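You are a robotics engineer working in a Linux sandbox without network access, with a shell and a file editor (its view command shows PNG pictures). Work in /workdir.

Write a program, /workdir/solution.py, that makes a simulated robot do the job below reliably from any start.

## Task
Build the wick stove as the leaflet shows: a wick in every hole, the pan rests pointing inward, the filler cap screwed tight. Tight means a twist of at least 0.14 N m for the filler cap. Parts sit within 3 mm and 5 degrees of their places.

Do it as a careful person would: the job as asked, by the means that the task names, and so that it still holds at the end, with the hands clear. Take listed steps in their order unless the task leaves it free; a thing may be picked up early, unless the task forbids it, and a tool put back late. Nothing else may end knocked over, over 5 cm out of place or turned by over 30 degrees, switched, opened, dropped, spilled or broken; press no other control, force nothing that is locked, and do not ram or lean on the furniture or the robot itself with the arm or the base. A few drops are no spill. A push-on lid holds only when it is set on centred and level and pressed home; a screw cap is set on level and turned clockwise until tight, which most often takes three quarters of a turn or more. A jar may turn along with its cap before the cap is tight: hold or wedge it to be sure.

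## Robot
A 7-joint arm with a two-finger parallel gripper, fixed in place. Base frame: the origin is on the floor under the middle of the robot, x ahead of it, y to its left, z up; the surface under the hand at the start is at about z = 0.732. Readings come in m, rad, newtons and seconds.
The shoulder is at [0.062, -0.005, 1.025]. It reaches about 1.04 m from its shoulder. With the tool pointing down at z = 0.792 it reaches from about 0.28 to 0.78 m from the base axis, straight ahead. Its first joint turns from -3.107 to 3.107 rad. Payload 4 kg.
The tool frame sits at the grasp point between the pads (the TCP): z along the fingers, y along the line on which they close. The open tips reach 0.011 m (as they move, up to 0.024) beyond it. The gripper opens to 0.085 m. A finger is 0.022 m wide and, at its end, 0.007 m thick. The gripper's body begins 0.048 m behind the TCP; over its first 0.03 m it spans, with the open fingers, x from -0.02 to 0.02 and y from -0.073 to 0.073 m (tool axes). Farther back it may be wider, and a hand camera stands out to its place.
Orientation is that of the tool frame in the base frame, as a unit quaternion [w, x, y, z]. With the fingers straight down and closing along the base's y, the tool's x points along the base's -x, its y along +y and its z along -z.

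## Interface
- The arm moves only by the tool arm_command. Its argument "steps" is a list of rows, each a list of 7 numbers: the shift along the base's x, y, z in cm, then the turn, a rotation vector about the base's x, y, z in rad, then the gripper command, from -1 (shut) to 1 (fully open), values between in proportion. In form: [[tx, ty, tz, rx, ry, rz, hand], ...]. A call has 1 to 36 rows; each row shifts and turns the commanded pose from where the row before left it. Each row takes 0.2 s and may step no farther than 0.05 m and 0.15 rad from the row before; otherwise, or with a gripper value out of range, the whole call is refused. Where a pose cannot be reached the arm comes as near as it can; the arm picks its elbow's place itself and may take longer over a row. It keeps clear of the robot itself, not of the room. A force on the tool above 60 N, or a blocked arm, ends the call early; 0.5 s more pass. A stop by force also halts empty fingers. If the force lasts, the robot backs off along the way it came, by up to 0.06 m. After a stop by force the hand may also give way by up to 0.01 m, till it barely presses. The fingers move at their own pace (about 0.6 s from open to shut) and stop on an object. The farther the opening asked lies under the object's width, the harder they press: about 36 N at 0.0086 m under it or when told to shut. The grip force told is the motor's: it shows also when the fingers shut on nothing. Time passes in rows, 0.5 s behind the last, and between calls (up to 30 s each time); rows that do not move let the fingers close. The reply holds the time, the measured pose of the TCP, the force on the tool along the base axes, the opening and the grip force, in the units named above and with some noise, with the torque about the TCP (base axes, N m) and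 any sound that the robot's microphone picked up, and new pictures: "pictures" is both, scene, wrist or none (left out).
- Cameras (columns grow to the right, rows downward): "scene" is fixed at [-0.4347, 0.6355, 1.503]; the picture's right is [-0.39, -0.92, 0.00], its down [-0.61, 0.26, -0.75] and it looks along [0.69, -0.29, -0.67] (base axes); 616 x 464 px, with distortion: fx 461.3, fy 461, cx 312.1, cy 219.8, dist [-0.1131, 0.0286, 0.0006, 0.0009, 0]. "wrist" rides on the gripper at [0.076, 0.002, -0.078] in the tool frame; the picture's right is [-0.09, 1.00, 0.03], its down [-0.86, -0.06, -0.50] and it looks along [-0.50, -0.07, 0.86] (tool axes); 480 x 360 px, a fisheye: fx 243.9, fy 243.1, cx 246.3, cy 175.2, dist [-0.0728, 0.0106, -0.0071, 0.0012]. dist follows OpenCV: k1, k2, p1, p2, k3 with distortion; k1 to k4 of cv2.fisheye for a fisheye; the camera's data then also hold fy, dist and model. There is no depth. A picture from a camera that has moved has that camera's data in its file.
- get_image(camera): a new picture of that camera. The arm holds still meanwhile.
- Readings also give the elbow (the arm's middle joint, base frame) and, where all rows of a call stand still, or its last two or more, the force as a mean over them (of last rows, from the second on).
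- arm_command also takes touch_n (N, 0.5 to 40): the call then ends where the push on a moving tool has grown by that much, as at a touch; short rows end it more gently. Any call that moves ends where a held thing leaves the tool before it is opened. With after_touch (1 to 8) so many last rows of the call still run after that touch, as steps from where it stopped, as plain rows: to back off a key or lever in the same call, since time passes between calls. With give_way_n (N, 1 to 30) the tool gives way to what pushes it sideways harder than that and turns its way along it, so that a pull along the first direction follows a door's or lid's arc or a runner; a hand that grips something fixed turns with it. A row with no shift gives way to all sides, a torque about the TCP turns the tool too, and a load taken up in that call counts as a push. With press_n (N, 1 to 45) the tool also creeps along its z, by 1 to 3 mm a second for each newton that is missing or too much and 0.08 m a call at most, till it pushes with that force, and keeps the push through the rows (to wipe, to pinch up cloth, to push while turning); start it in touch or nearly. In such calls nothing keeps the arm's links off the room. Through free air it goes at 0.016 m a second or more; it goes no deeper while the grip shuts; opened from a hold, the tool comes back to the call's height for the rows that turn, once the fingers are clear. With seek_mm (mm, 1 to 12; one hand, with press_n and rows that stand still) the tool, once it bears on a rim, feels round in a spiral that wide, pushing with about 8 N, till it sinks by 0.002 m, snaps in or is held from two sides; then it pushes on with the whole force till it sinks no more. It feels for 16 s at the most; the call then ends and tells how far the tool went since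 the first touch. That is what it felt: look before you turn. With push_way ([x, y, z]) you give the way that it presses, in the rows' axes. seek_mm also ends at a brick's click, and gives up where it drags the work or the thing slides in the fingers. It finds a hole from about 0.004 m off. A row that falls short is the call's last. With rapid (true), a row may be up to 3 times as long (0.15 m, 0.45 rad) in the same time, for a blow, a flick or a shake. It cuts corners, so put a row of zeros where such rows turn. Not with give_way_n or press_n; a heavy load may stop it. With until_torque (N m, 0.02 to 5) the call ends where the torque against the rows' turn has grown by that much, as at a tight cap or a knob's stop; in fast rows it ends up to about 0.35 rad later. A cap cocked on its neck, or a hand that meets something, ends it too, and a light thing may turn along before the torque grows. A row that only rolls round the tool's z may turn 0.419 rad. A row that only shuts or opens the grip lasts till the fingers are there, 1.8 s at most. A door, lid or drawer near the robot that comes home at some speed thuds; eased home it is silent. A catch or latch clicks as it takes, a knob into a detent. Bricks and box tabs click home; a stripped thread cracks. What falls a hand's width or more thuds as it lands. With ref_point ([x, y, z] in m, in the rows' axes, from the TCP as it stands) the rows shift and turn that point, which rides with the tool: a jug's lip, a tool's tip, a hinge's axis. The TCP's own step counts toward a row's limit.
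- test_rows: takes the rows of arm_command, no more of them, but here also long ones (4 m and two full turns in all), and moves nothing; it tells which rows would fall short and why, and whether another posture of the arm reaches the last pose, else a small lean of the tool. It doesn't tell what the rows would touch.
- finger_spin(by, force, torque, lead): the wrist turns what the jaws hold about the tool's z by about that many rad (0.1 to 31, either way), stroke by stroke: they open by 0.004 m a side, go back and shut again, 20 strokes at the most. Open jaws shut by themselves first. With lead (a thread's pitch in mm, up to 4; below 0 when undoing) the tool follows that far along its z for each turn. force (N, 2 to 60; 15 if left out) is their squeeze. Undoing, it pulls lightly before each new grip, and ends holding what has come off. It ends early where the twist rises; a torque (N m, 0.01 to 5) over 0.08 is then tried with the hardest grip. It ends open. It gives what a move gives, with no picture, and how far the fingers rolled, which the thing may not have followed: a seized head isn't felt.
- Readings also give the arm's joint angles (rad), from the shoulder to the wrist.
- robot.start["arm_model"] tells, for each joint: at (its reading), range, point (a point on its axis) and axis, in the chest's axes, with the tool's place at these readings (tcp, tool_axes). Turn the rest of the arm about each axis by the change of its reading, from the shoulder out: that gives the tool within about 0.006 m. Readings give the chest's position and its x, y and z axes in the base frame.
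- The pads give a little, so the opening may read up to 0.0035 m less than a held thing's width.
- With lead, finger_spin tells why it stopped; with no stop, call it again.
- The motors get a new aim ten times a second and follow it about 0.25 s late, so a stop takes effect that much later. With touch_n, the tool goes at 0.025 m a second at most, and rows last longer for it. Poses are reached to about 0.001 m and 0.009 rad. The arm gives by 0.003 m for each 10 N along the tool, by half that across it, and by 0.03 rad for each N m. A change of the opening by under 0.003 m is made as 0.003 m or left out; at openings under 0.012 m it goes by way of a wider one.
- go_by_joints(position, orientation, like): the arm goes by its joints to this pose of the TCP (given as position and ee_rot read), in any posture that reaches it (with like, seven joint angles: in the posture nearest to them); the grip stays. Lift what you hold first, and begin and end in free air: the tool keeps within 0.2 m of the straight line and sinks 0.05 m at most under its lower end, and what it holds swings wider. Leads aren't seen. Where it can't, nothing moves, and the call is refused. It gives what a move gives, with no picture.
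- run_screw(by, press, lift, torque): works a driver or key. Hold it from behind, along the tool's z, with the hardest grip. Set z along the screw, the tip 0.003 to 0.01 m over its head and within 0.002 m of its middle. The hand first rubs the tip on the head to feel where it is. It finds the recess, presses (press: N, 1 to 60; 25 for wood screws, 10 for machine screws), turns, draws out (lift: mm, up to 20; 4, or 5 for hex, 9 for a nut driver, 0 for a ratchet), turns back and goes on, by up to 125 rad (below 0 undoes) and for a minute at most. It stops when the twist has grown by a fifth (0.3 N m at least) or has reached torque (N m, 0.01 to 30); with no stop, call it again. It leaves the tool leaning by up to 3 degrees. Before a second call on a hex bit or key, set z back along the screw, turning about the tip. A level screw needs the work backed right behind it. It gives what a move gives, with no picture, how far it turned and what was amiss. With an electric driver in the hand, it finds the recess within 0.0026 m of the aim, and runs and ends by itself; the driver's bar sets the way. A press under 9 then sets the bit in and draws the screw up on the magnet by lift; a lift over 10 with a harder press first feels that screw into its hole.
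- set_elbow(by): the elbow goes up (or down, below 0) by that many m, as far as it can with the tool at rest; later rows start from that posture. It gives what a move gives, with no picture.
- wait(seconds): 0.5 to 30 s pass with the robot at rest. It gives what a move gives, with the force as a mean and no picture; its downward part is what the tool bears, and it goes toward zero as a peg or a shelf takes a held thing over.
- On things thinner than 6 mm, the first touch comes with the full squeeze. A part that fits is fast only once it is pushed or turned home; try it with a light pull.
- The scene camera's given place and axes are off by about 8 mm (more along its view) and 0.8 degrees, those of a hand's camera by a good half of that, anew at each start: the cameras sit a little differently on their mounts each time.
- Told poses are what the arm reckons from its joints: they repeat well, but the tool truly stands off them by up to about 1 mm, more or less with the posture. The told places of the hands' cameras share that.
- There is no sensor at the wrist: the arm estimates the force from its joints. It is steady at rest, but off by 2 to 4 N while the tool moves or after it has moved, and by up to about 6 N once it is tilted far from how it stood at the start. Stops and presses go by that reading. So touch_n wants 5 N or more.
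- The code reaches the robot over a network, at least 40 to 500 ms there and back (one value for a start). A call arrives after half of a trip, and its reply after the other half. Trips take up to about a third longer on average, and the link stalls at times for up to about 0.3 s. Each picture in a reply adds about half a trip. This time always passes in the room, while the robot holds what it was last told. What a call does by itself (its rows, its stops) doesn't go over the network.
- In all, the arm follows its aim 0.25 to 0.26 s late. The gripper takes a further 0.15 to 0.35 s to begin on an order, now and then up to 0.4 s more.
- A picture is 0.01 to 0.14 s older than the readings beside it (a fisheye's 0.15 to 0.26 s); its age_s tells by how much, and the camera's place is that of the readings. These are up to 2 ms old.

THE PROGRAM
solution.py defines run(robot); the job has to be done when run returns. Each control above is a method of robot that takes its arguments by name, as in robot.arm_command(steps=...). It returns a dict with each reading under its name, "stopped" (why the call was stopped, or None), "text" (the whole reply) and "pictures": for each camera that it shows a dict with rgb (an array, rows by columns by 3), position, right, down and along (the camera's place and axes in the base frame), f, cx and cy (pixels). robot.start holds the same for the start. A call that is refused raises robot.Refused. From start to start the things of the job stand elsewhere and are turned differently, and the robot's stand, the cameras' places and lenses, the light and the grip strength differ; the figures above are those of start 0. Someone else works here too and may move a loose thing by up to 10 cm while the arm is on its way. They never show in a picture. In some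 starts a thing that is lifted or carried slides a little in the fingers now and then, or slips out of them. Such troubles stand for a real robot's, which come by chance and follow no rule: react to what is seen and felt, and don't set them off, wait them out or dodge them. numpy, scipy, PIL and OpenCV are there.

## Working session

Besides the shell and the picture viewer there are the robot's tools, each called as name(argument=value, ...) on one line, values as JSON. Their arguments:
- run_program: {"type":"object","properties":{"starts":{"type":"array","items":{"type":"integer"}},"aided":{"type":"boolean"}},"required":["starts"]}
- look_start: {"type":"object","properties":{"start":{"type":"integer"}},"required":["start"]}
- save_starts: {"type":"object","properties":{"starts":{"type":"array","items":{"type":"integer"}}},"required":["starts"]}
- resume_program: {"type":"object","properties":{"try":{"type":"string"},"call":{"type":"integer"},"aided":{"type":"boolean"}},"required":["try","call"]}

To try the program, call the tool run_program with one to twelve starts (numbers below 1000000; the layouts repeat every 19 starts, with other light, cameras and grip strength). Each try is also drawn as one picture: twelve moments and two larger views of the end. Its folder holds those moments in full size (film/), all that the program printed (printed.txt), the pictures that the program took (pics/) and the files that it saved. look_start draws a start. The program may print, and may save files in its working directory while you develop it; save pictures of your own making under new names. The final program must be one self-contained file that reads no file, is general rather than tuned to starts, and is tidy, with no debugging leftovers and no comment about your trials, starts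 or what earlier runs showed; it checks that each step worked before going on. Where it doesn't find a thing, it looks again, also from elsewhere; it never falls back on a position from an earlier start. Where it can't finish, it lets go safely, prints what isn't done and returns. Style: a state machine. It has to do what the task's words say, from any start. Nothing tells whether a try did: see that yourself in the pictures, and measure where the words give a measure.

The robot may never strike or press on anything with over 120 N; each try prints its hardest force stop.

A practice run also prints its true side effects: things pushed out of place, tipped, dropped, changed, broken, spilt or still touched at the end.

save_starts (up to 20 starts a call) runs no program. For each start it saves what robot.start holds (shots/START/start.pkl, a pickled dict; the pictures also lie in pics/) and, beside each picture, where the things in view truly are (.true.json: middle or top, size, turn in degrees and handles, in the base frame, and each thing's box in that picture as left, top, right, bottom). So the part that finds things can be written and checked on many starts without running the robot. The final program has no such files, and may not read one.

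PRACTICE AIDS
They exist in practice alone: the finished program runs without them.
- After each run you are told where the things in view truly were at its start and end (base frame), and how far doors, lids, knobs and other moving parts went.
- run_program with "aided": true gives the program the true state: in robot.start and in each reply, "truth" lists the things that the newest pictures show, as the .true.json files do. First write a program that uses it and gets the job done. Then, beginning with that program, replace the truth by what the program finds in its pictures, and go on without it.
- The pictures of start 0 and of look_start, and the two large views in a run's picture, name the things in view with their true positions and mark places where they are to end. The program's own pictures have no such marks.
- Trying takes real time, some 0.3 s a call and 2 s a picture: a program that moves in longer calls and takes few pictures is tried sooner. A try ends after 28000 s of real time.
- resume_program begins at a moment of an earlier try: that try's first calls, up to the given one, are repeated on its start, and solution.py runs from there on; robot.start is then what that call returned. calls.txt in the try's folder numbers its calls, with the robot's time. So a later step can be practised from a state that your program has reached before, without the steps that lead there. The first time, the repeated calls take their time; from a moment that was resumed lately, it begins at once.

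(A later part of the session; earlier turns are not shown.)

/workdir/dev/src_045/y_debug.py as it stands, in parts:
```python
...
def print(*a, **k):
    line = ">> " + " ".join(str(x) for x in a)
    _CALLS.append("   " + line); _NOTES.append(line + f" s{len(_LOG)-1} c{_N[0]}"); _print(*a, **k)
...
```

run_program(starts=[5001,5002,5003,5004,5005,5006,5007,5008,5009,5010,5011,5012])

```text
start 5001: the program ran to its end; ended at 1011 s after 571 calls; force stops 0; side effects: none; picture: runs/047_start5001/film.png
truly, at the start (base frame, m): stove tank middle [0.477, 0.569, 0.768], turned -52.0 degrees; stove wick middle [0.144, 0.647, 0.763], turned -127.0 degrees; stove wick middle [0.16, 0.61, 0.763], turned 118.0 degrees; stove wick middle [0.176, 0.573, 0.763], turned -134.0 degrees; stove wick middle [0.192, 0.537, 0.763], turned -63.0 degrees; stove wick middle [0.185, 0.664, 0.763], turned 163.0 degrees; stove wick middle [0.201, 0.627, 0.763], turned -154.0 degrees; stove wick middle [0.217, 0.591, 0.763], turned 86.0 degrees; stove wick middle [0.233, 0.554, 0.763], turned 147.0 degrees; wide flame sleeve middle [0.087, 0.743, 0.77], turned 175.0 degrees; narrow flame sleeve middle [0.257, 0.782, 0.773], turned 171.0 degrees; wind shield middle [0.614, 0.399, 0.775], turned -66.0 degrees; flame spreader middle [0.299, 0.379, 0.74], turned 52.0 degrees; pan rest middle [0.512, 0.317, 0.805], turned -118.0 degrees; pan rest middle [0.561, 0.292, 0.805], turned -118.0 degrees; pan rest middle [0.61, 0.266, 0.805], turned -118.0 degrees
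truly, at the end (base frame, m): stove tank middle [0.478, 0.57, 0.768], turned -53.0 degrees; stove wick middle [0.456, 0.6, 0.799], turned 167.0 degrees; stove wick middle [0.499, 0.542, 0.799], turned -172.0 degrees; stove wick middle [0.442, 0.576, 0.799], turned 153.0 degrees; stove wick middle [0.514, 0.565, 0.799], turned 46.0 degrees; wide flame sleeve middle [0.478, 0.57, 0.83], turned 165.0 degrees; narrow flame sleeve middle [0.477, 0.571, 0.843], turned 147.0 degrees; wind shield middle [0.477, 0.571, 0.827], turned -1.0 degrees; flame spreader middle [0.477, 0.572, 0.892], turned 44.0 degrees; pan rest middle [0.535, 0.613, 0.851], turned 36.0 degrees; pan rest middle [0.41, 0.599, 0.851], turned 157.0 degrees; pan rest middle [0.485, 0.498, 0.851], turned -84.0 degrees; filler cap middle [0.401, 0.514, 0.79], turned -27.0 degrees; slotted block middle [0.55, 0.271, 0.744], turned -28.0 degrees; leaflet middle [0.649, 0.788, 0.861], turned -40.0 degrees
The stove is built.

start 5002: the program ran to its end; ended at 1072 s after 561 calls; force stops 0; side effects: none; picture: runs/047_start5002/film.png
truly, at the start (base frame, m): stove tank middle [0.35, 0.485, 0.769], turned -28.0 degrees; stove wick middle [0.017, 0.579, 0.764], turned -45.0 degrees; stove wick middle [0.051, 0.557, 0.764], turned -49.0 degrees; stove wick middle [0.084, 0.535, 0.764], turned -159.0 degrees; stove wick middle [0.117, 0.512, 0.764], turned 128.0 degrees; stove wick middle [0.042, 0.615, 0.764], turned -11.0 degrees; stove wick middle [0.075, 0.593, 0.764], turned -59.0 degrees; stove wick middle [0.108, 0.571, 0.764], turned 107.0 degrees; stove wick middle [0.142, 0.549, 0.764], turned 162.0 degrees; wide flame sleeve middle [0.21, 0.636, 0.771], turned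 38.0 degrees; narrow flame sleeve middle [0.156, 0.815, 0.774], turned 153.0 degrees; wind shield middle [0.564, 0.391, 0.776], turned -123.0 degrees; flame spreader middle [0.273, 0.324, 0.741], turned 7.0 degrees; pan rest middle [0.427, 0.267, 0.806], turned -100.0 degrees; pan rest middle [0.481, 0.257, 0.806], turned -100.0 degrees; pan rest middle [0.535, 0.247, 0.806], turned -100.0 degrees
truly, at the end (base frame, m): stove tank middle [0.35, 0.486, 0.769], turned -28.0 degrees; stove wick middle [0.334, 0.454, 0.8], turned 81.0 degrees; stove wick middle [0.316, 0.476, 0.8], turned 4.0 degrees; stove wick middle [0.368, 0.518, 0.8], turned 93.0 degrees; wide flame sleeve middle [0.351, 0.485, 0.831], turned 25.0 degrees; narrow flame sleeve middle [0.351, 0.486, 0.844], turned 125.0 degrees; wind shield middle [0.351, 0.487, 0.828], turned -121.0 degrees; flame spreader middle [0.35, 0.486, 0.893], turned 39.0 degrees; pan rest middle [0.276, 0.483, 0.852], turned -179.0 degrees; pan rest middle [0.388, 0.424, 0.852], turned -58.0 degrees; pan rest middle [0.385, 0.55, 0.852], turned 62.0 degrees; filler cap middle [0.305, 0.402, 0.791], turned 134.0 degrees; wick block middle [0.08, 0.564, 0.746], turned -34.0 degrees; leaflet middle [0.457, 0.762, 0.861], turned -45.0 degrees
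wind shield, pick: the part is not in the fingers
The stove is built.

start 5003: the program ran to its end; ended at 1304 s after 723 calls; force stops 0; side effects: none; picture: runs/047_start5003/film.png
truly, at the start (base frame, m): stove tank middle [0.376, 0.546, 0.77], turned -42.0 degrees; stove wick middle [0.003, 0.621, 0.765], turned 112.0 degrees; stove wick middle [0.029, 0.591, 0.765], turned 105.0 degrees; stove wick middle [0.054, 0.56, 0.765], turned 75.0 degrees; stove wick middle [0.08, 0.529, 0.765], turned -35.0 degrees; stove wick middle [0.037, 0.649, 0.765], turned 62.0 degrees; stove wick middle [0.063, 0.619, 0.765], turned -55.0 degrees; stove wick middle [0.088, 0.588, 0.765], turned -57.0 degrees; stove wick middle [0.114, 0.557, 0.765], turned -38.0 degrees; wide flame sleeve middle [0.291, 0.777, 0.773], turned 17.0 degrees; narrow flame sleeve middle [0.056, 0.775, 0.775], turned 27.0 degrees; wind shield middle [0.483, 0.238, 0.778], turned -174.0 degrees; flame spreader middle [0.212, 0.62, 0.743], turned 26.0 degrees; pan rest middle [0.642, 0.416, 0.807], turned -180.0 degrees; pan rest middle [0.642, 0.361, 0.807], turned -180.0 degrees; pan rest middle [0.642, 0.306, 0.807], turned -180.0 degrees
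truly, at the end (base frame, m): stove tank middle [0.377, 0.547, 0.77], turned -42.0 degrees; stove wick middle [0.35, 0.571, 0.801], turned 71.0 degrees; stove wick middle [0.404, 0.523, 0.801], turned 18.0 degrees; wide flame sleeve middle [0.376, 0.547, 0.833], turned -9.0 degrees; narrow flame sleeve middle [0.377, 0.547, 0.845], turned -2.0 degrees; wind shield middle [0.378, 0.547, 0.83], turned -166.0 degrees; flame spreader middle [0.377, 0.548, 0.895], turned -31.0 degrees; pan rest middle [0.306, 0.562, 0.853], turned 168.0 degrees; pan rest middle [0.4, 0.477, 0.854], turned -72.0 degrees; pan rest middle [0.426, 0.6, 0.854], turned 48.0 degrees; filler cap middle [0.313, 0.476, 0.793], turned 124.0 degrees; leaflet middle [0.625, 0.736, 0.863], turned -42.0 degrees; slotted block middle [0.619, 0.361, 0.746], turned -89.0 degrees
wind shield, carry: the arm was stopped: stopped in row 4: the held thing left the tool; the commanded pose is now the measured one
wind shield, carry: the arm was stopped: stopped in row 5: the held thing left the tool; the commanded pose is now the measured one
The stove is built.

start 5004: the program ran to its end; ended at 941 s after 515 calls; force stops 0; side effects: none; picture: runs/047_start5004/film.png
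truly, at the start (base frame, m): stove tank middle [0.37, 0.427, 0.764], turned -43.0 degrees; stove wick middle [0.054, 0.547, 0.759], turned -180.0 degrees; stove wick middle [0.084, 0.521, 0.759], turned -138.0 degrees; stove wick middle [0.113, 0.494, 0.759], turned 112.0 degrees; stove wick middle [0.143, 0.467, 0.759], turned 116.0 degrees; stove wick middle [0.084, 0.58, 0.759], turned 166.0 degrees; stove wick middle [0.113, 0.553, 0.759], turned -5.0 degrees; stove wick middle [0.143, 0.526, 0.759], turned -98.0 degrees; stove wick middle [0.173, 0.499, 0.759], turned -171.0 degrees; wide flame sleeve middle [0.262, 0.695, 0.767], turned 97.0 degrees; narrow flame sleeve middle [0.03, 0.662, 0.769], turned 117.0 degrees; wind shield middle [0.444, 0.156, 0.772], turned -72.0 degrees; flame spreader middle [0.263, 0.307, 0.737], turned -162.0 degrees; pan rest middle [0.684, 0.261, 0.801], turned 107.0 degrees; pan rest middle [0.632, 0.245, 0.801], turned 107.0 degrees; pan rest middle [0.579, 0.229, 0.801], turned 107.0 degrees
truly, at the end (base frame, m): stove tank middle [0.371, 0.427, 0.764], turned -44.0 degrees; stove wick middle [0.334, 0.426, 0.795], turned 166.0 degrees; stove wick middle [0.345, 0.453, 0.795], turned -78.0 degrees; stove wick middle [0.396, 0.402, 0.795], turned 114.0 degrees; wide flame sleeve middle [0.371, 0.427, 0.827], turned 24.0 degrees; narrow flame sleeve middle [0.371, 0.428, 0.839], turned 88.0 degrees; wind shield middle [0.37, 0.427, 0.824], turned -42.0 degrees; flame spreader middle [0.371, 0.427, 0.889], turned 49.0 degrees; pan rest middle [0.299, 0.446, 0.848], turned 166.0 degrees; pan rest middle [0.422, 0.48, 0.848], turned 46.0 degrees; pan rest middle [0.39, 0.358, 0.847], turned -74.0 degrees; filler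 cap middle [0.304, 0.36, 0.786], turned -74.0 degrees; slotted block middle [0.624, 0.267, 0.74], turned -163.0 degrees; leaflet middle [0.62, 0.628, 0.857], turned -42.0 degrees
The stove is built.

start 5005: the program ran to its end; ended at 1063 s after 576 calls; force stops 0; side effects: none; picture: runs/047_start5005/film.png
truly, at the start (base frame, m): stove tank middle [0.482, 0.46, 0.77], turned -27.0 degrees; stove wick middle [0.131, 0.539, 0.765], turned -89.0 degrees; stove wick middle [0.169, 0.527, 0.765], turned 59.0 degrees; stove wick middle [0.207, 0.515, 0.765], turned -39.0 degrees; stove wick middle [0.245, 0.503, 0.765], turned -36.0 degrees; stove wick middle [0.145, 0.581, 0.765], turned 71.0 degrees; stove wick middle [0.183, 0.569, 0.765], turned -83.0 degrees; stove wick middle [0.221, 0.557, 0.765], turned 171.0 degrees; stove wick middle [0.259, 0.545, 0.765], turned -29.0 degrees; wide flame sleeve middle [0.353, 0.646, 0.772], turned 107.0 degrees; narrow flame sleeve middle [0.259, 0.726, 0.775], turned -157.0 degrees; wind shield middle [0.756, 0.325, 0.777], turned 31.0 degrees; flame spreader middle [0.388, 0.306, 0.742], turned 17.0 degrees; pan rest middle [0.546, 0.206, 0.807], turned -119.0 degrees; pan rest middle [0.594, 0.179, 0.807], turned -119.0 degrees; pan rest middle [0.642, 0.152, 0.807], turned -119.0 degrees
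truly, at the end (base frame, m): stove tank middle [0.481, 0.455, 0.77], turned -28.0 degrees; stove wick middle [0.464, 0.424, 0.801], turned 8.0 degrees; stove wick middle [0.447, 0.445, 0.801], turned 102.0 degrees; stove wick middle [0.499, 0.488, 0.801], turned 126.0 degrees; wide flame sleeve middle [0.482, 0.455, 0.832], turned 134.0 degrees; narrow flame sleeve middle [0.481, 0.456, 0.845], turned 175.0 degrees; wind shield middle [0.481, 0.456, 0.829], turned 19.0 degrees; flame spreader middle [0.481, 0.456, 0.894], turned 34.0 degrees; pan rest middle [0.52, 0.393, 0.853], turned -58.0 degrees; pan rest middle [0.409, 0.453, 0.853], turned -178.0 degrees; pan rest middle [0.516, 0.521, 0.853], turned 62.0 degrees; filler cap middle [0.437, 0.371, 0.792], turned 33.0 degrees; wick block middle [0.195, 0.542, 0.747], turned -18.0 degrees; leaflet middle [0.604, 0.712, 0.862], turned -39.0 degrees
pan rest 2, peck: the part has slid in the fingers
The stove is built.

start 5006: the program ran to its end; ended at 962 s after 498 calls; force stops 0; side effects: none; picture: runs/047_start5006/film.png
truly, at the start (base frame, m): stove tank middle [0.435, 0.497, 0.776], turned -31.0 degrees; stove wick middle [0.095, 0.556, 0.771], turned 61.0 degrees; stove wick middle [0.13, 0.537, 0.771], turned -169.0 degrees; stove wick middle [0.165, 0.518, 0.771], turned -34.0 degrees; stove wick middle [0.2, 0.498, 0.771], turned 103.0 degrees; stove wick middle [0.117, 0.595, 0.771], turned -151.0 degrees; stove wick middle [0.152, 0.575, 0.771], turned -10.0 degrees; stove wick middle [0.187, 0.556, 0.771], turned -47.0 degrees; stove wick middle [0.222, 0.537, 0.771], turned -147.0 degrees; wide flame sleeve middle [0.297, 0.679, 0.778], turned 59.0 degrees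; narrow flame sleeve middle [0.192, 0.815, 0.781], turned 0.0 degrees; wind shield middle [0.459, 0.188, 0.783], turned 71.0 degrees; flame spreader middle [0.213, 0.4, 0.748], turned 115.0 degrees; pan rest middle [0.559, 0.254, 0.813], turned -58.0 degrees; pan rest middle [0.606, 0.283, 0.813], turned -58.0 degrees; pan rest middle [0.653, 0.312, 0.813], turned -58.0 degrees
truly, at the end (base frame, m): stove tank middle [0.435, 0.498, 0.776], turned -31.0 degrees; stove wick middle [0.417, 0.467, 0.807], turned 43.0 degrees; stove wick middle [0.401, 0.489, 0.807], turned -137.0 degrees; stove wick middle [0.404, 0.517, 0.807], turned -87.0 degrees; stove wick middle [0.427, 0.533, 0.807], turned -168.0 degrees; stove wick middle [0.454, 0.529, 0.807], turned -147.0 degrees; wide flame sleeve middle [0.435, 0.499, 0.838], turned 87.0 degrees; narrow flame sleeve middle [0.435, 0.499, 0.851], turned -16.0 degrees; wind shield middle [0.436, 0.497, 0.835], turned 101.0 degrees; flame spreader middle [0.436, 0.499, 0.9], turned 100.0 degrees; pan rest middle [0.473, 0.562, 0.859], turned 59.0 degrees; pan rest middle [0.362, 0.499, 0.859], turned 179.0 degrees; pan rest middle [0.473, 0.434, 0.859], turned -61.0 degrees; filler cap middle [0.386, 0.416, 0.798], turned -47.0 degrees; wick block middle [0.158, 0.546, 0.753], turned -29.0 degrees; leaflet middle [0.652, 0.667, 0.868], turned -49.0 degrees
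The stove is built.

start 5007: the program ran to its end; ended at 918 s after 530 calls; force stops 0; side effects: none; picture: runs/047_start5007/film.png
truly, at the start (base frame, m): stove tank middle [0.391, 0.393, 0.772], turned -31.0 degrees; stove wick middle [0.005, 0.47, 0.767], turned 103.0 degrees; stove wick middle [0.04, 0.45, 0.767], turned -156.0 degrees; stove wick middle [0.075, 0.43, 0.767], turned 158.0 degrees; stove wick middle [0.11, 0.41, 0.767], turned 105.0 degrees; stove wick middle [0.027, 0.508, 0.767], turned 131.0 degrees; stove wick middle [0.062, 0.488, 0.767], turned 178.0 degrees; stove wick middle [0.097, 0.468, 0.767], turned 81.0 degrees; stove wick middle [0.132, 0.449, 0.767], turned -44.0 degrees; wide flame sleeve middle [0.474, 0.118, 0.774], turned 146.0 degrees; narrow flame sleeve middle [0.138, 0.629, 0.777], turned -62.0 degrees; wind shield middle [0.22, 0.544, 0.779], turned -15.0 degrees; flame spreader middle [0.199, 0.332, 0.744], turned 159.0 degrees; pan rest middle [0.67, 0.234, 0.809], turned 117.0 degrees; pan rest middle [0.621, 0.21, 0.809], turned 117.0 degrees; pan rest middle [0.572, 0.185, 0.809], turned 117.0 degrees
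truly, at the end (base frame, m): stove tank middle [0.392, 0.393, 0.772], turned -31.0 degrees; stove wick middle [0.357, 0.385, 0.803], turned 146.0 degrees; stove wick middle [0.427, 0.402, 0.803], turned -165.0 degrees; wide flame sleeve middle [0.392, 0.393, 0.834], turned 175.0 degrees; narrow flame sleeve middle [0.392, 0.394, 0.847], turned -123.0 degrees; wind shield middle [0.391, 0.394, 0.831], turned -31.0 degrees; flame spreader middle [0.392, 0.393, 0.896], turned 142.0 degrees; pan rest middle [0.429, 0.456, 0.855], turned 59.0 degrees; pan rest middle [0.319, 0.394, 0.855], turned 179.0 degrees; pan rest middle [0.428, 0.328, 0.855], turned -61.0 degrees; filler cap middle [0.343, 0.312, 0.794], turned 152.0 degrees; leaflet middle [0.508, 0.7, 0.865], turned -47.0 degrees; slotted block middle [0.61, 0.23, 0.748], turned -153.0 degrees
The stove is built.

start 5008: the program ran to its end; ended at 1059 s after 531 calls; force stops 0; side effects: none; picture: runs/047_start5008/film.png
truly, at the start (base frame, m): stove tank middle [0.442, 0.394, 0.773], turned 119.0 degrees; stove wick middle [0.078, 0.574, 0.768], turned 68.0 degrees; stove wick middle [0.113, 0.556, 0.768], turned 37.0 degrees; stove wick middle [0.149, 0.537, 0.768], turned -45.0 degrees; stove wick middle [0.184, 0.518, 0.768], turned -29.0 degrees; stove wick middle [0.099, 0.613, 0.768], turned -163.0 degrees; stove wick middle [0.134, 0.595, 0.768], turned -156.0 degrees; stove wick middle [0.169, 0.576, 0.768], turned -42.0 degrees; stove wick middle [0.205, 0.557, 0.768], turned 129.0 degrees; wide flame sleeve middle [0.625, 0.212, 0.775], turned -46.0 degrees; narrow flame sleeve middle [0.248, 0.682, 0.778], turned 121.0 degrees; wind shield middle [0.342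, 0.594, 0.78], turned -75.0 degrees; flame spreader middle [0.218, 0.338, 0.745], turned -136.0 degrees; pan rest middle [0.416, 0.183, 0.81], turned -135.0 degrees; pan rest middle [0.455, 0.144, 0.81], turned -135.0 degrees; pan rest middle [0.494, 0.104, 0.81], turned -135.0 degrees
truly, at the end (base frame, m): stove tank middle [0.442, 0.394, 0.773], turned 118.0 degrees; stove wick middle [0.41, 0.376, 0.804], turned 70.0 degrees; stove wick middle [0.424, 0.426, 0.804], turned -67.0 degrees; stove wick middle [0.452, 0.429, 0.804], turned -31.0 degrees; stove wick middle [0.432, 0.359, 0.804], turned -29.0 degrees; wide flame sleeve middle [0.441, 0.394, 0.835], turned -18.0 degrees; narrow flame sleeve middle [0.443, 0.394, 0.848], turned 75.0 degrees; wind shield middle [0.442, 0.394, 0.832], turned -91.0 degrees; flame spreader middle [0.442, 0.394, 0.897], turned -152.0 degrees; pan rest middle [0.503, 0.356, 0.856], turned -32.0 degrees; pan rest middle [0.444, 0.467, 0.856], turned 88.0 degrees; pan rest middle [0.377, 0.359, 0.856], turned -152.0 degrees; filler cap middle [0.525, 0.439, 0.795], turned 150.0 degrees; slotted block middle [0.438, 0.127, 0.749], turned -46.0 degrees; leaflet middle [0.584, 0.638, 0.865], turned -44.0 degrees; wick block middle [0.141, 0.566, 0.75], turned -28.0 degrees
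The stove is built.

start 5009: the program ran to its end; ended at 1211 s after 748 calls; force stops 0; side effects: none; picture: runs/047_start5009/film.png
truly, at the start (base frame, m): stove tank middle [0.446, 0.323, 0.766], turned -46.0 degrees; stove wick middle [0.21, 0.512, 0.761], turned 152.0 degrees; stove wick middle [0.234, 0.48, 0.761], turned 170.0 degrees; stove wick middle [0.258, 0.448, 0.761], turned -146.0 degrees; stove wick middle [0.282, 0.416, 0.761], turned 25.0 degrees; stove wick middle [0.246, 0.539, 0.761], turned -131.0 degrees; stove wick middle [0.27, 0.507, 0.761], turned 59.0 degrees; stove wick middle [0.294, 0.475, 0.761], turned 160.0 degrees; stove wick middle [0.318, 0.443, 0.761], turned -139.0 degrees; wide flame sleeve middle [0.359, 0.571, 0.769], turned -64.0 degrees; narrow flame sleeve middle [0.13, 0.436, 0.771], turned -172.0 degrees; wind shield middle [0.638, 0.124, 0.774], turned -1.0 degrees; flame spreader middle [0.265, 0.317, 0.739], turned 140.0 degrees; pan rest middle [0.523, 0.016, 0.803], turned -124.0 degrees; pan rest middle [0.569, -0.015, 0.803], turned -124.0 degrees; pan rest middle [0.614, -0.046, 0.803], turned -124.0 degrees
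truly, at the end (base frame, m): stove tank middle [0.445, 0.323, 0.766], turned -48.0 degrees; stove wick middle [0.447, 0.36, 0.797], turned 59.0 degrees; stove wick middle [0.418, 0.3, 0.797], turned -25.0 degrees; stove wick middle [0.409, 0.326, 0.797], turned -118.0 degrees; stove wick middle [0.472, 0.348, 0.797], turned 155.0 degrees; wide flame sleeve middle [0.445, 0.324, 0.829], turned -97.0 degrees; narrow flame sleeve middle [0.445, 0.324, 0.841], turned 154.0 degrees; wind shield middle [0.445, 0.324, 0.826], turned 26.0 degrees; flame spreader middle [0.446, 0.325, 0.891], turned 138.0 degrees; pan rest middle [0.376, 0.345, 0.849], turned 162.0 degrees; pan rest middle [0.46, 0.253, 0.849], turned -78.0 degrees; pan rest middle [0.498, 0.371, 0.849], turned 42.0 degrees; filler cap middle [0.374, 0.26, 0.789], turned 54.0 degrees; wick block middle [0.265, 0.477, 0.743], turned -53.0 degrees
pan rest 2, spiral: the part does not go in
pan rest 2, spiral: the part does not go in
The stove is built.

start 5010: the program ran to its end; ended at 1286 s after 625 calls; force stops 0; side effects: none; picture: runs/047_start5010/film.png
truly, at the start (base frame, m): stove tank middle [0.356, 0.429, 0.771], turned -28.0 degrees; stove wick middle [0.053, 0.541, 0.766], turned 155.0 degrees; stove wick middle [0.075, 0.508, 0.766], turned -132.0 degrees; stove wick middle [0.097, 0.474, 0.766], turned -41.0 degrees; stove wick middle [0.118, 0.441, 0.766], turned -31.0 degrees; stove wick middle [0.09, 0.565, 0.766], turned -172.0 degrees; stove wick middle [0.112, 0.532, 0.766], turned -113.0 degrees; stove wick middle [0.134, 0.498, 0.766], turned -162.0 degrees; stove wick middle [0.155, 0.464, 0.766], turned 91.0 degrees; wide flame sleeve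 middle [0.322, 0.667, 0.774], turned -148.0 degrees; narrow flame sleeve middle [0.113, 0.693, 0.776], turned -173.0 degrees; wind shield middle [0.415, 0.181, 0.779], turned -99.0 degrees; flame spreader middle [0.195, 0.554, 0.744], turned 27.0 degrees; pan rest middle [0.608, 0.211, 0.808], turned 40.0 degrees; pan rest middle [0.572, 0.253, 0.808], turned 40.0 degrees; pan rest middle [0.537, 0.295, 0.808], turned 40.0 degrees
truly, at the end (base frame, m): stove tank middle [0.358, 0.429, 0.771], turned -30.0 degrees; stove wick middle [0.327, 0.447, 0.802], turned 124.0 degrees; stove wick middle [0.324, 0.419, 0.802], turned -154.0 degrees; wide flame sleeve middle [0.357, 0.43, 0.834], turned 157.0 degrees; narrow flame sleeve middle [0.358, 0.429, 0.846], turned 158.0 degrees; wind shield middle [0.358, 0.429, 0.831], turned -68.0 degrees; flame spreader middle [0.358, 0.429, 0.896], turned 27.0 degrees; pan rest middle [0.286, 0.429, 0.854], turned -180.0 degrees; pan rest middle [0.395, 0.366, 0.854], turned -60.0 degrees; pan rest middle [0.394, 0.494, 0.855], turned 60.0 degrees; filler cap middle [0.311, 0.347, 0.793], turned -2.0 degrees; leaflet middle [0.504, 0.758, 0.864], turned -40.0 degrees; slotted block middle [0.59, 0.268, 0.747], turned 130.0 degrees; wick block middle [0.104, 0.503, 0.748], turned -57.0 degrees
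wide sleeve, pick: the part is not in the fingers
The stove is built.

start 5011: the program ran to its end; ended at 1182 s after 618 calls; force stops 0; side effects: none; picture: runs/047_start5011/film.png
truly, at the start (base frame, m): stove tank middle [0.317, 0.481, 0.768], turned -57.0 degrees; stove wick middle [-0.063, 0.546, 0.763], turned 49.0 degrees; stove wick middle [-0.028, 0.526, 0.763], turned 177.0 degrees; stove wick middle [0.006, 0.505, 0.763], turned 54.0 degrees; stove wick middle [0.04, 0.484, 0.763], turned -51.0 degrees; stove wick middle [-0.04, 0.584, 0.763], turned -3.0 degrees; stove wick middle [-0.006, 0.563, 0.763], turned -153.0 degrees; stove wick middle [0.028, 0.543, 0.763], turned -57.0 degrees; stove wick middle [0.063, 0.522, 0.763], turned -66.0 degrees; wide flame sleeve middle [0.105, 0.624, 0.77], turned 118.0 degrees; narrow flame sleeve middle [0.201, 0.774, 0.773], turned -162.0 degrees; wind shield middle [0.377, 0.213, 0.775], turned -138.0 degrees; flame spreader middle [0.136, 0.395, 0.74], turned -61.0 degrees; pan rest middle [0.595, 0.273, 0.805], turned 21.0 degrees; pan rest middle [0.575, 0.324, 0.805], turned 21.0 degrees; pan rest middle [0.555, 0.375, 0.805], turned 21.0 degrees
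truly, at the end (base frame, m): stove tank middle [0.317, 0.481, 0.768], turned -57.0 degrees; stove wick middle [0.282, 0.488, 0.799], turned -28.0 degrees; stove wick middle [0.298, 0.511, 0.799], turned 108.0 degrees; wide flame sleeve middle [0.318, 0.481, 0.83], turned 142.0 degrees; narrow flame sleeve middle [0.318, 0.481, 0.843], turned -173.0 degrees; wind shield middle [0.318, 0.482, 0.827], turned -120.0 degrees; flame spreader middle [0.318, 0.482, 0.892], turned -72.0 degrees; pan rest middle [0.321, 0.409, 0.851], turned -87.0 degrees; pan rest middle [0.253, 0.513, 0.851], turned 153.0 degrees; pan rest middle [0.38, 0.521, 0.851], turned 34.0 degrees; filler cap middle [0.238, 0.429, 0.79], turned -34.0 degrees; leaflet middle [0.568, 0.673, 0.86], turned -41.0 degrees; slotted block middle [0.596, 0.332, 0.744], turned 111.0 degrees
filler cap, carry: the arm was stopped: stopped in row 4: the held thing left the tool; the commanded pose is now the measured one
wide sleeve, carry: the arm was stopped: stopped in row 11: the held thing left the tool; the commanded pose is now the measured one
The stove is built.

start 5012: the program ran to its end; ended at 1243 s after 613 calls; force stops 0; side effects: none; picture: runs/047_start5012/film.png
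truly, at the start (base frame, m): stove tank middle [0.363, 0.471, 0.776], turned -48.0 degrees; stove wick middle [0.018, 0.504, 0.771], turned 111.0 degrees; stove wick middle [0.05, 0.479, 0.771], turned 169.0 degrees; stove wick middle [0.082, 0.455, 0.771], turned 62.0 degrees; stove wick middle [0.113, 0.431, 0.771], turned -57.0 degrees; stove wick middle [0.045, 0.539, 0.771], turned -115.0 degrees; stove wick middle [0.077, 0.514, 0.771], turned 75.0 degrees; stove wick middle [0.108, 0.49, 0.771], turned -4.0 degrees; stove wick middle [0.14, 0.466, 0.771], turned 100.0 degrees; wide flame sleeve middle [0.643, 0.332, 0.779], turned -69.0 degrees; narrow flame sleeve middle [0.041, 0.73, 0.781], turned -81.0 degrees; wind shield middle [0.491, 0.181, 0.784], turned 125.0 degrees; flame spreader middle [-0.01, 0.633, 0.749], turned 13.0 degrees; pan rest middle [0.332, 0.745, 0.813], turned 175.0 degrees; pan rest middle [0.327, 0.69, 0.813], turned 175.0 degrees; pan rest middle [0.322, 0.635, 0.813], turned 175.0 degrees
truly, at the end (base frame, m): stove tank middle [0.363, 0.472, 0.776], turned -48.0 degrees; stove wick middle [0.399, 0.47, 0.807], turned 121.0 degrees; stove wick middle [0.327, 0.474, 0.807], turned -118.0 degrees; stove wick middle [0.339, 0.499, 0.807], turned -18.0 degrees; stove wick middle [0.388, 0.446, 0.807], turned 8.0 degrees; wide flame sleeve middle [0.364, 0.472, 0.839], turned -41.0 degrees; narrow flame sleeve middle [0.363, 0.472, 0.851], turned -115.0 degrees; wind shield middle [0.363, 0.472, 0.836], turned 154.0 degrees; flame spreader middle [0.363, 0.472, 0.901], turned -21.0 degrees; pan rest middle [0.293, 0.494, 0.86], turned 162.0 degrees; pan rest middle [0.418, 0.522, 0.86], turned 42.0 degrees; pan rest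 middle [0.378, 0.401, 0.86], turned -78.0 degrees; filler cap middle [0.293, 0.408, 0.798], turned -49.0 degrees; leaflet middle [0.623, 0.613, 0.869], turned -33.0 degrees; small palm oil bottle middle [0.622, 0.147, 0.794], turned -69.0 degrees; slotted block middle [0.304, 0.692, 0.752], turned -95.0 degrees
wind shield, carry: the arm was stopped: stopped in row 5: the held thing left the tool; the commanded pose is now the measured one
The stove is built.
```

```bash
cd /workdir && cat > /tmp/m.py <<'P'
import numpy as np
# start: tank x y z yaw | wide | narrow | shield | spreader | 3 rests (x y z yaw) | cap   (mm)
D="""369 483 461 770 -27|484 460 832|483 460 845|484 462 829|483 460 894|411 456 853 -177|524 399 853 -57|516 526 853 63|440 376 792
372 443 395 773 119|442 395 835|444 395 848|444 396 832|443 395 897|506 357 856 -31|380 360 856 -151|444 469 856 89|526 441 795
373 446 323 766 -47|447 322 829|446 323 841|446 324 826|446 323 891|376 344 850 163|462 253 849 -76|499 373 850 43|377 258 789
374 360 379 771 -29|359 380 834|360 379 846|361 379 831|359 379 896|285 378 855 -179|395 442 854 61|396 317 854 -59|313 296 793
375 318 481 768 -57|319 481 830|318 481 843|318 482 827|318 481 892|380 522 851 33|322 409 851 -87|253 513 851 153|239 429 790
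377 502 350 771 -38|501 351 834|503 350 846|503 350 831|502 351 896|429 360 855 172|530 282 855 -68|547 409 855 52|444 275 793
378 471 500 766 -45|472 500 828|471 501 841|471 501 825|470 501 890|490 430 849 -75|523 552 849 45|400 519 849 165|404 433 788
379 421 434 763 -155|421 433 826|420 435 838|420 435 823|421 434 888|452 367 847 -65|348 440 847 175|462 493 846 55|380 520 786
384 478 569 768 -52|479 570 830|478 570 843|477 569 827|478 570 892|536 614 851 38|410 597 851 158|488 496 851 -82|403 511 790
386 377 547 770 -42|378 546 833|378 547 845|377 547 830|377 547 895|306 562 854 168|400 476 854 -72|426 600 853 48|313 476 793
388 483 460 770 -27|482 461 832|483 460 845|484 460 829|483 460 894|523 398 853 -57|410 457 853 -177|516 524 853 63|439 376 792
395 364 472 776 -48|363 472 839|364 473 851|364 472 836|364 473 901|293 495 860 162|419 521 860 42|378 401 859 -78|293 408 798
5001 478 570 768 -53|478 570 830|477 571 843|477 571 827|477 572 892|535 613 851 36|410 599 851 157|485 498 851 -84|401 514 790
5002 350 486 769 -28|351 485 831|351 486 844|351 487 828|350 486 893|276 483 852 -179|388 424 852 -58|385 550 852 62|305 402 791
5003 377 547 770 -42|376 547 833|377 547 845|378 547 830|377 548 895|306 562 853 168|400 477 854 -72|426 600 854 48|313 476 793
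5004 371 427 764 -44|371 427 827|371 428 839|370 427 824|371 427 889|299 446 848 166|422 480 848 46|390 358 847 -74|304 360 786
5005 481 455 770 -28|482 455 832|481 456 845|481 456 829|481 456 894|520 393 853 -58|409 453 853 -178|516 521 853 62|437 371 792
5006 435 498 776 -31|435 499 838|435 499 851|436 497 835|436 499 900|473 562 859 59|362 499 859 179|473 434 859 -61|386 416 798
5007 392 393 772 -31|392 393 834|392 394 847|391 394 831|392 393 896|429 456 855 59|319 394 855 179|428 328 855 -61|343 312 794
5008 442 394 773 118|441 394 835|443 394 848|442 394 832|442 394 897|503 356 856 -32|444 467 856 88|377 359 856 -152|525 439 795
5009 445 323 766 -48|445 324 829|445 324 841|445 324 826|446 325 891|376 345 849 162|460 253 849 -78|498 371 849 42|374 260 789
5010 358 429 771 -30|357 430 834|358 429 846|358 429 831|358 429 896|286 429 854 -180|395 366 854 -60|394 494 855 60|311 347 793
5011 317 481 768 -57|318 481 830|318 481 843|318 482 827|318 482 892|321 409 851 -87|253 513 851 153|380 521 851 34|238 429 790
5012 363 472 776 -48|364 472 839|363 472 851|363 472 836|363 472 901|293 494 860 162|418 522 860 42|378 401 860 -78|293 408 798"""
h=lambda a:np.array([np.cos(np.radians(a)),np.sin(np.radians(a)),0]);U=np.array([0,0,1.])
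w=lambda a:(a+180)%360-180
for l in D.split('\n'):
    g=[np.array(x.split(),float) for x in l.split('|')];n=g[0][0];o=g[0][1:4]-40*U;y=g[0][4]
    e=[np.linalg.norm(p-o-z*U) for p,z in zip(g[1:5],(102.5,115,99.5,164.5))];t=[]
    for r in g[5:8]:
        a=min((y-90+k for k in(60,180,300)),key=lambda a:abs(w(a-r[3])))
        e.append(np.linalg.norm(r[:3]-o-123*U-72.7*h(a)));t.append(abs(w(a-r[3])))
    e.append(np.linalg.norm(g[8]-o-62.5*U-94.2*h(y-90)))
    print(int(n),'worst mm %.1f'%max(e),'worst deg',max(t),end=' | ')
P
python3 /tmp/m.py; echo; cmp solution.py runs/047_start5012/solution.py && echo "final file = the one that ran"
```

```text
369 worst mm 1.7 worst deg 0.0 | 372 worst mm 1.5 worst deg 0.0 | 373 worst mm 1.5 worst deg 1.0 | 374 worst mm 2.5 worst deg 0.0 | 375 worst mm 1.7 worst deg 0.0 | 377 worst mm 2.0 worst deg 0.0 | 378 worst mm 1.5 worst deg 0.0 | 379 worst mm 1.5 worst deg 0.0 | 384 worst mm 1.5 worst deg 0.0 | 386 worst mm 2.2 worst deg 0.0 | 388 worst mm 1.5 worst deg 0.0 | 395 worst mm 2.2 worst deg 0.0 | 5001 worst mm 2.3 worst deg 1.0 | 5002 worst mm 1.5 worst deg 1.0 | 5003 worst mm 1.5 worst deg 0.0 | 5004 worst mm 2.3 worst deg 0.0 | 5005 worst mm 2.0 worst deg 0.0 | 5006 worst mm 2.8 worst deg 0.0 | 5007 worst mm 1.6 worst deg 0.0 | 5008 worst mm 1.2 worst deg 0.0 | 5009 worst mm 2.3 worst deg 0.0 | 5010 worst mm 2.3 worst deg 0.0 | 5011 worst mm 2.1 worst deg 1.0 | 5012 worst mm 1.9 worst deg 0.0 | 
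final file = the one that ran
```

View /workdir/runs/047_start5009/film.png

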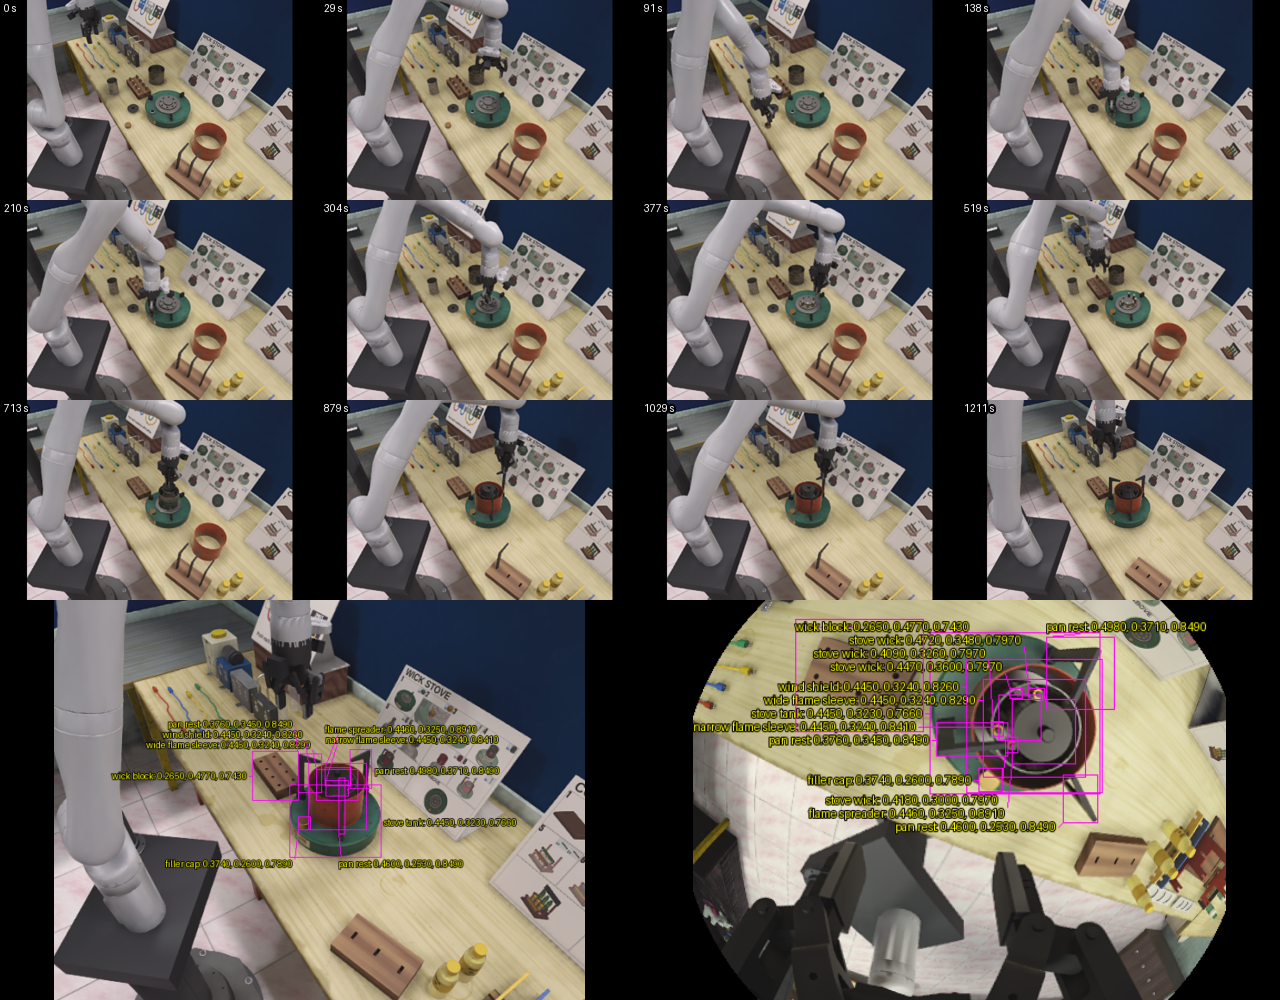

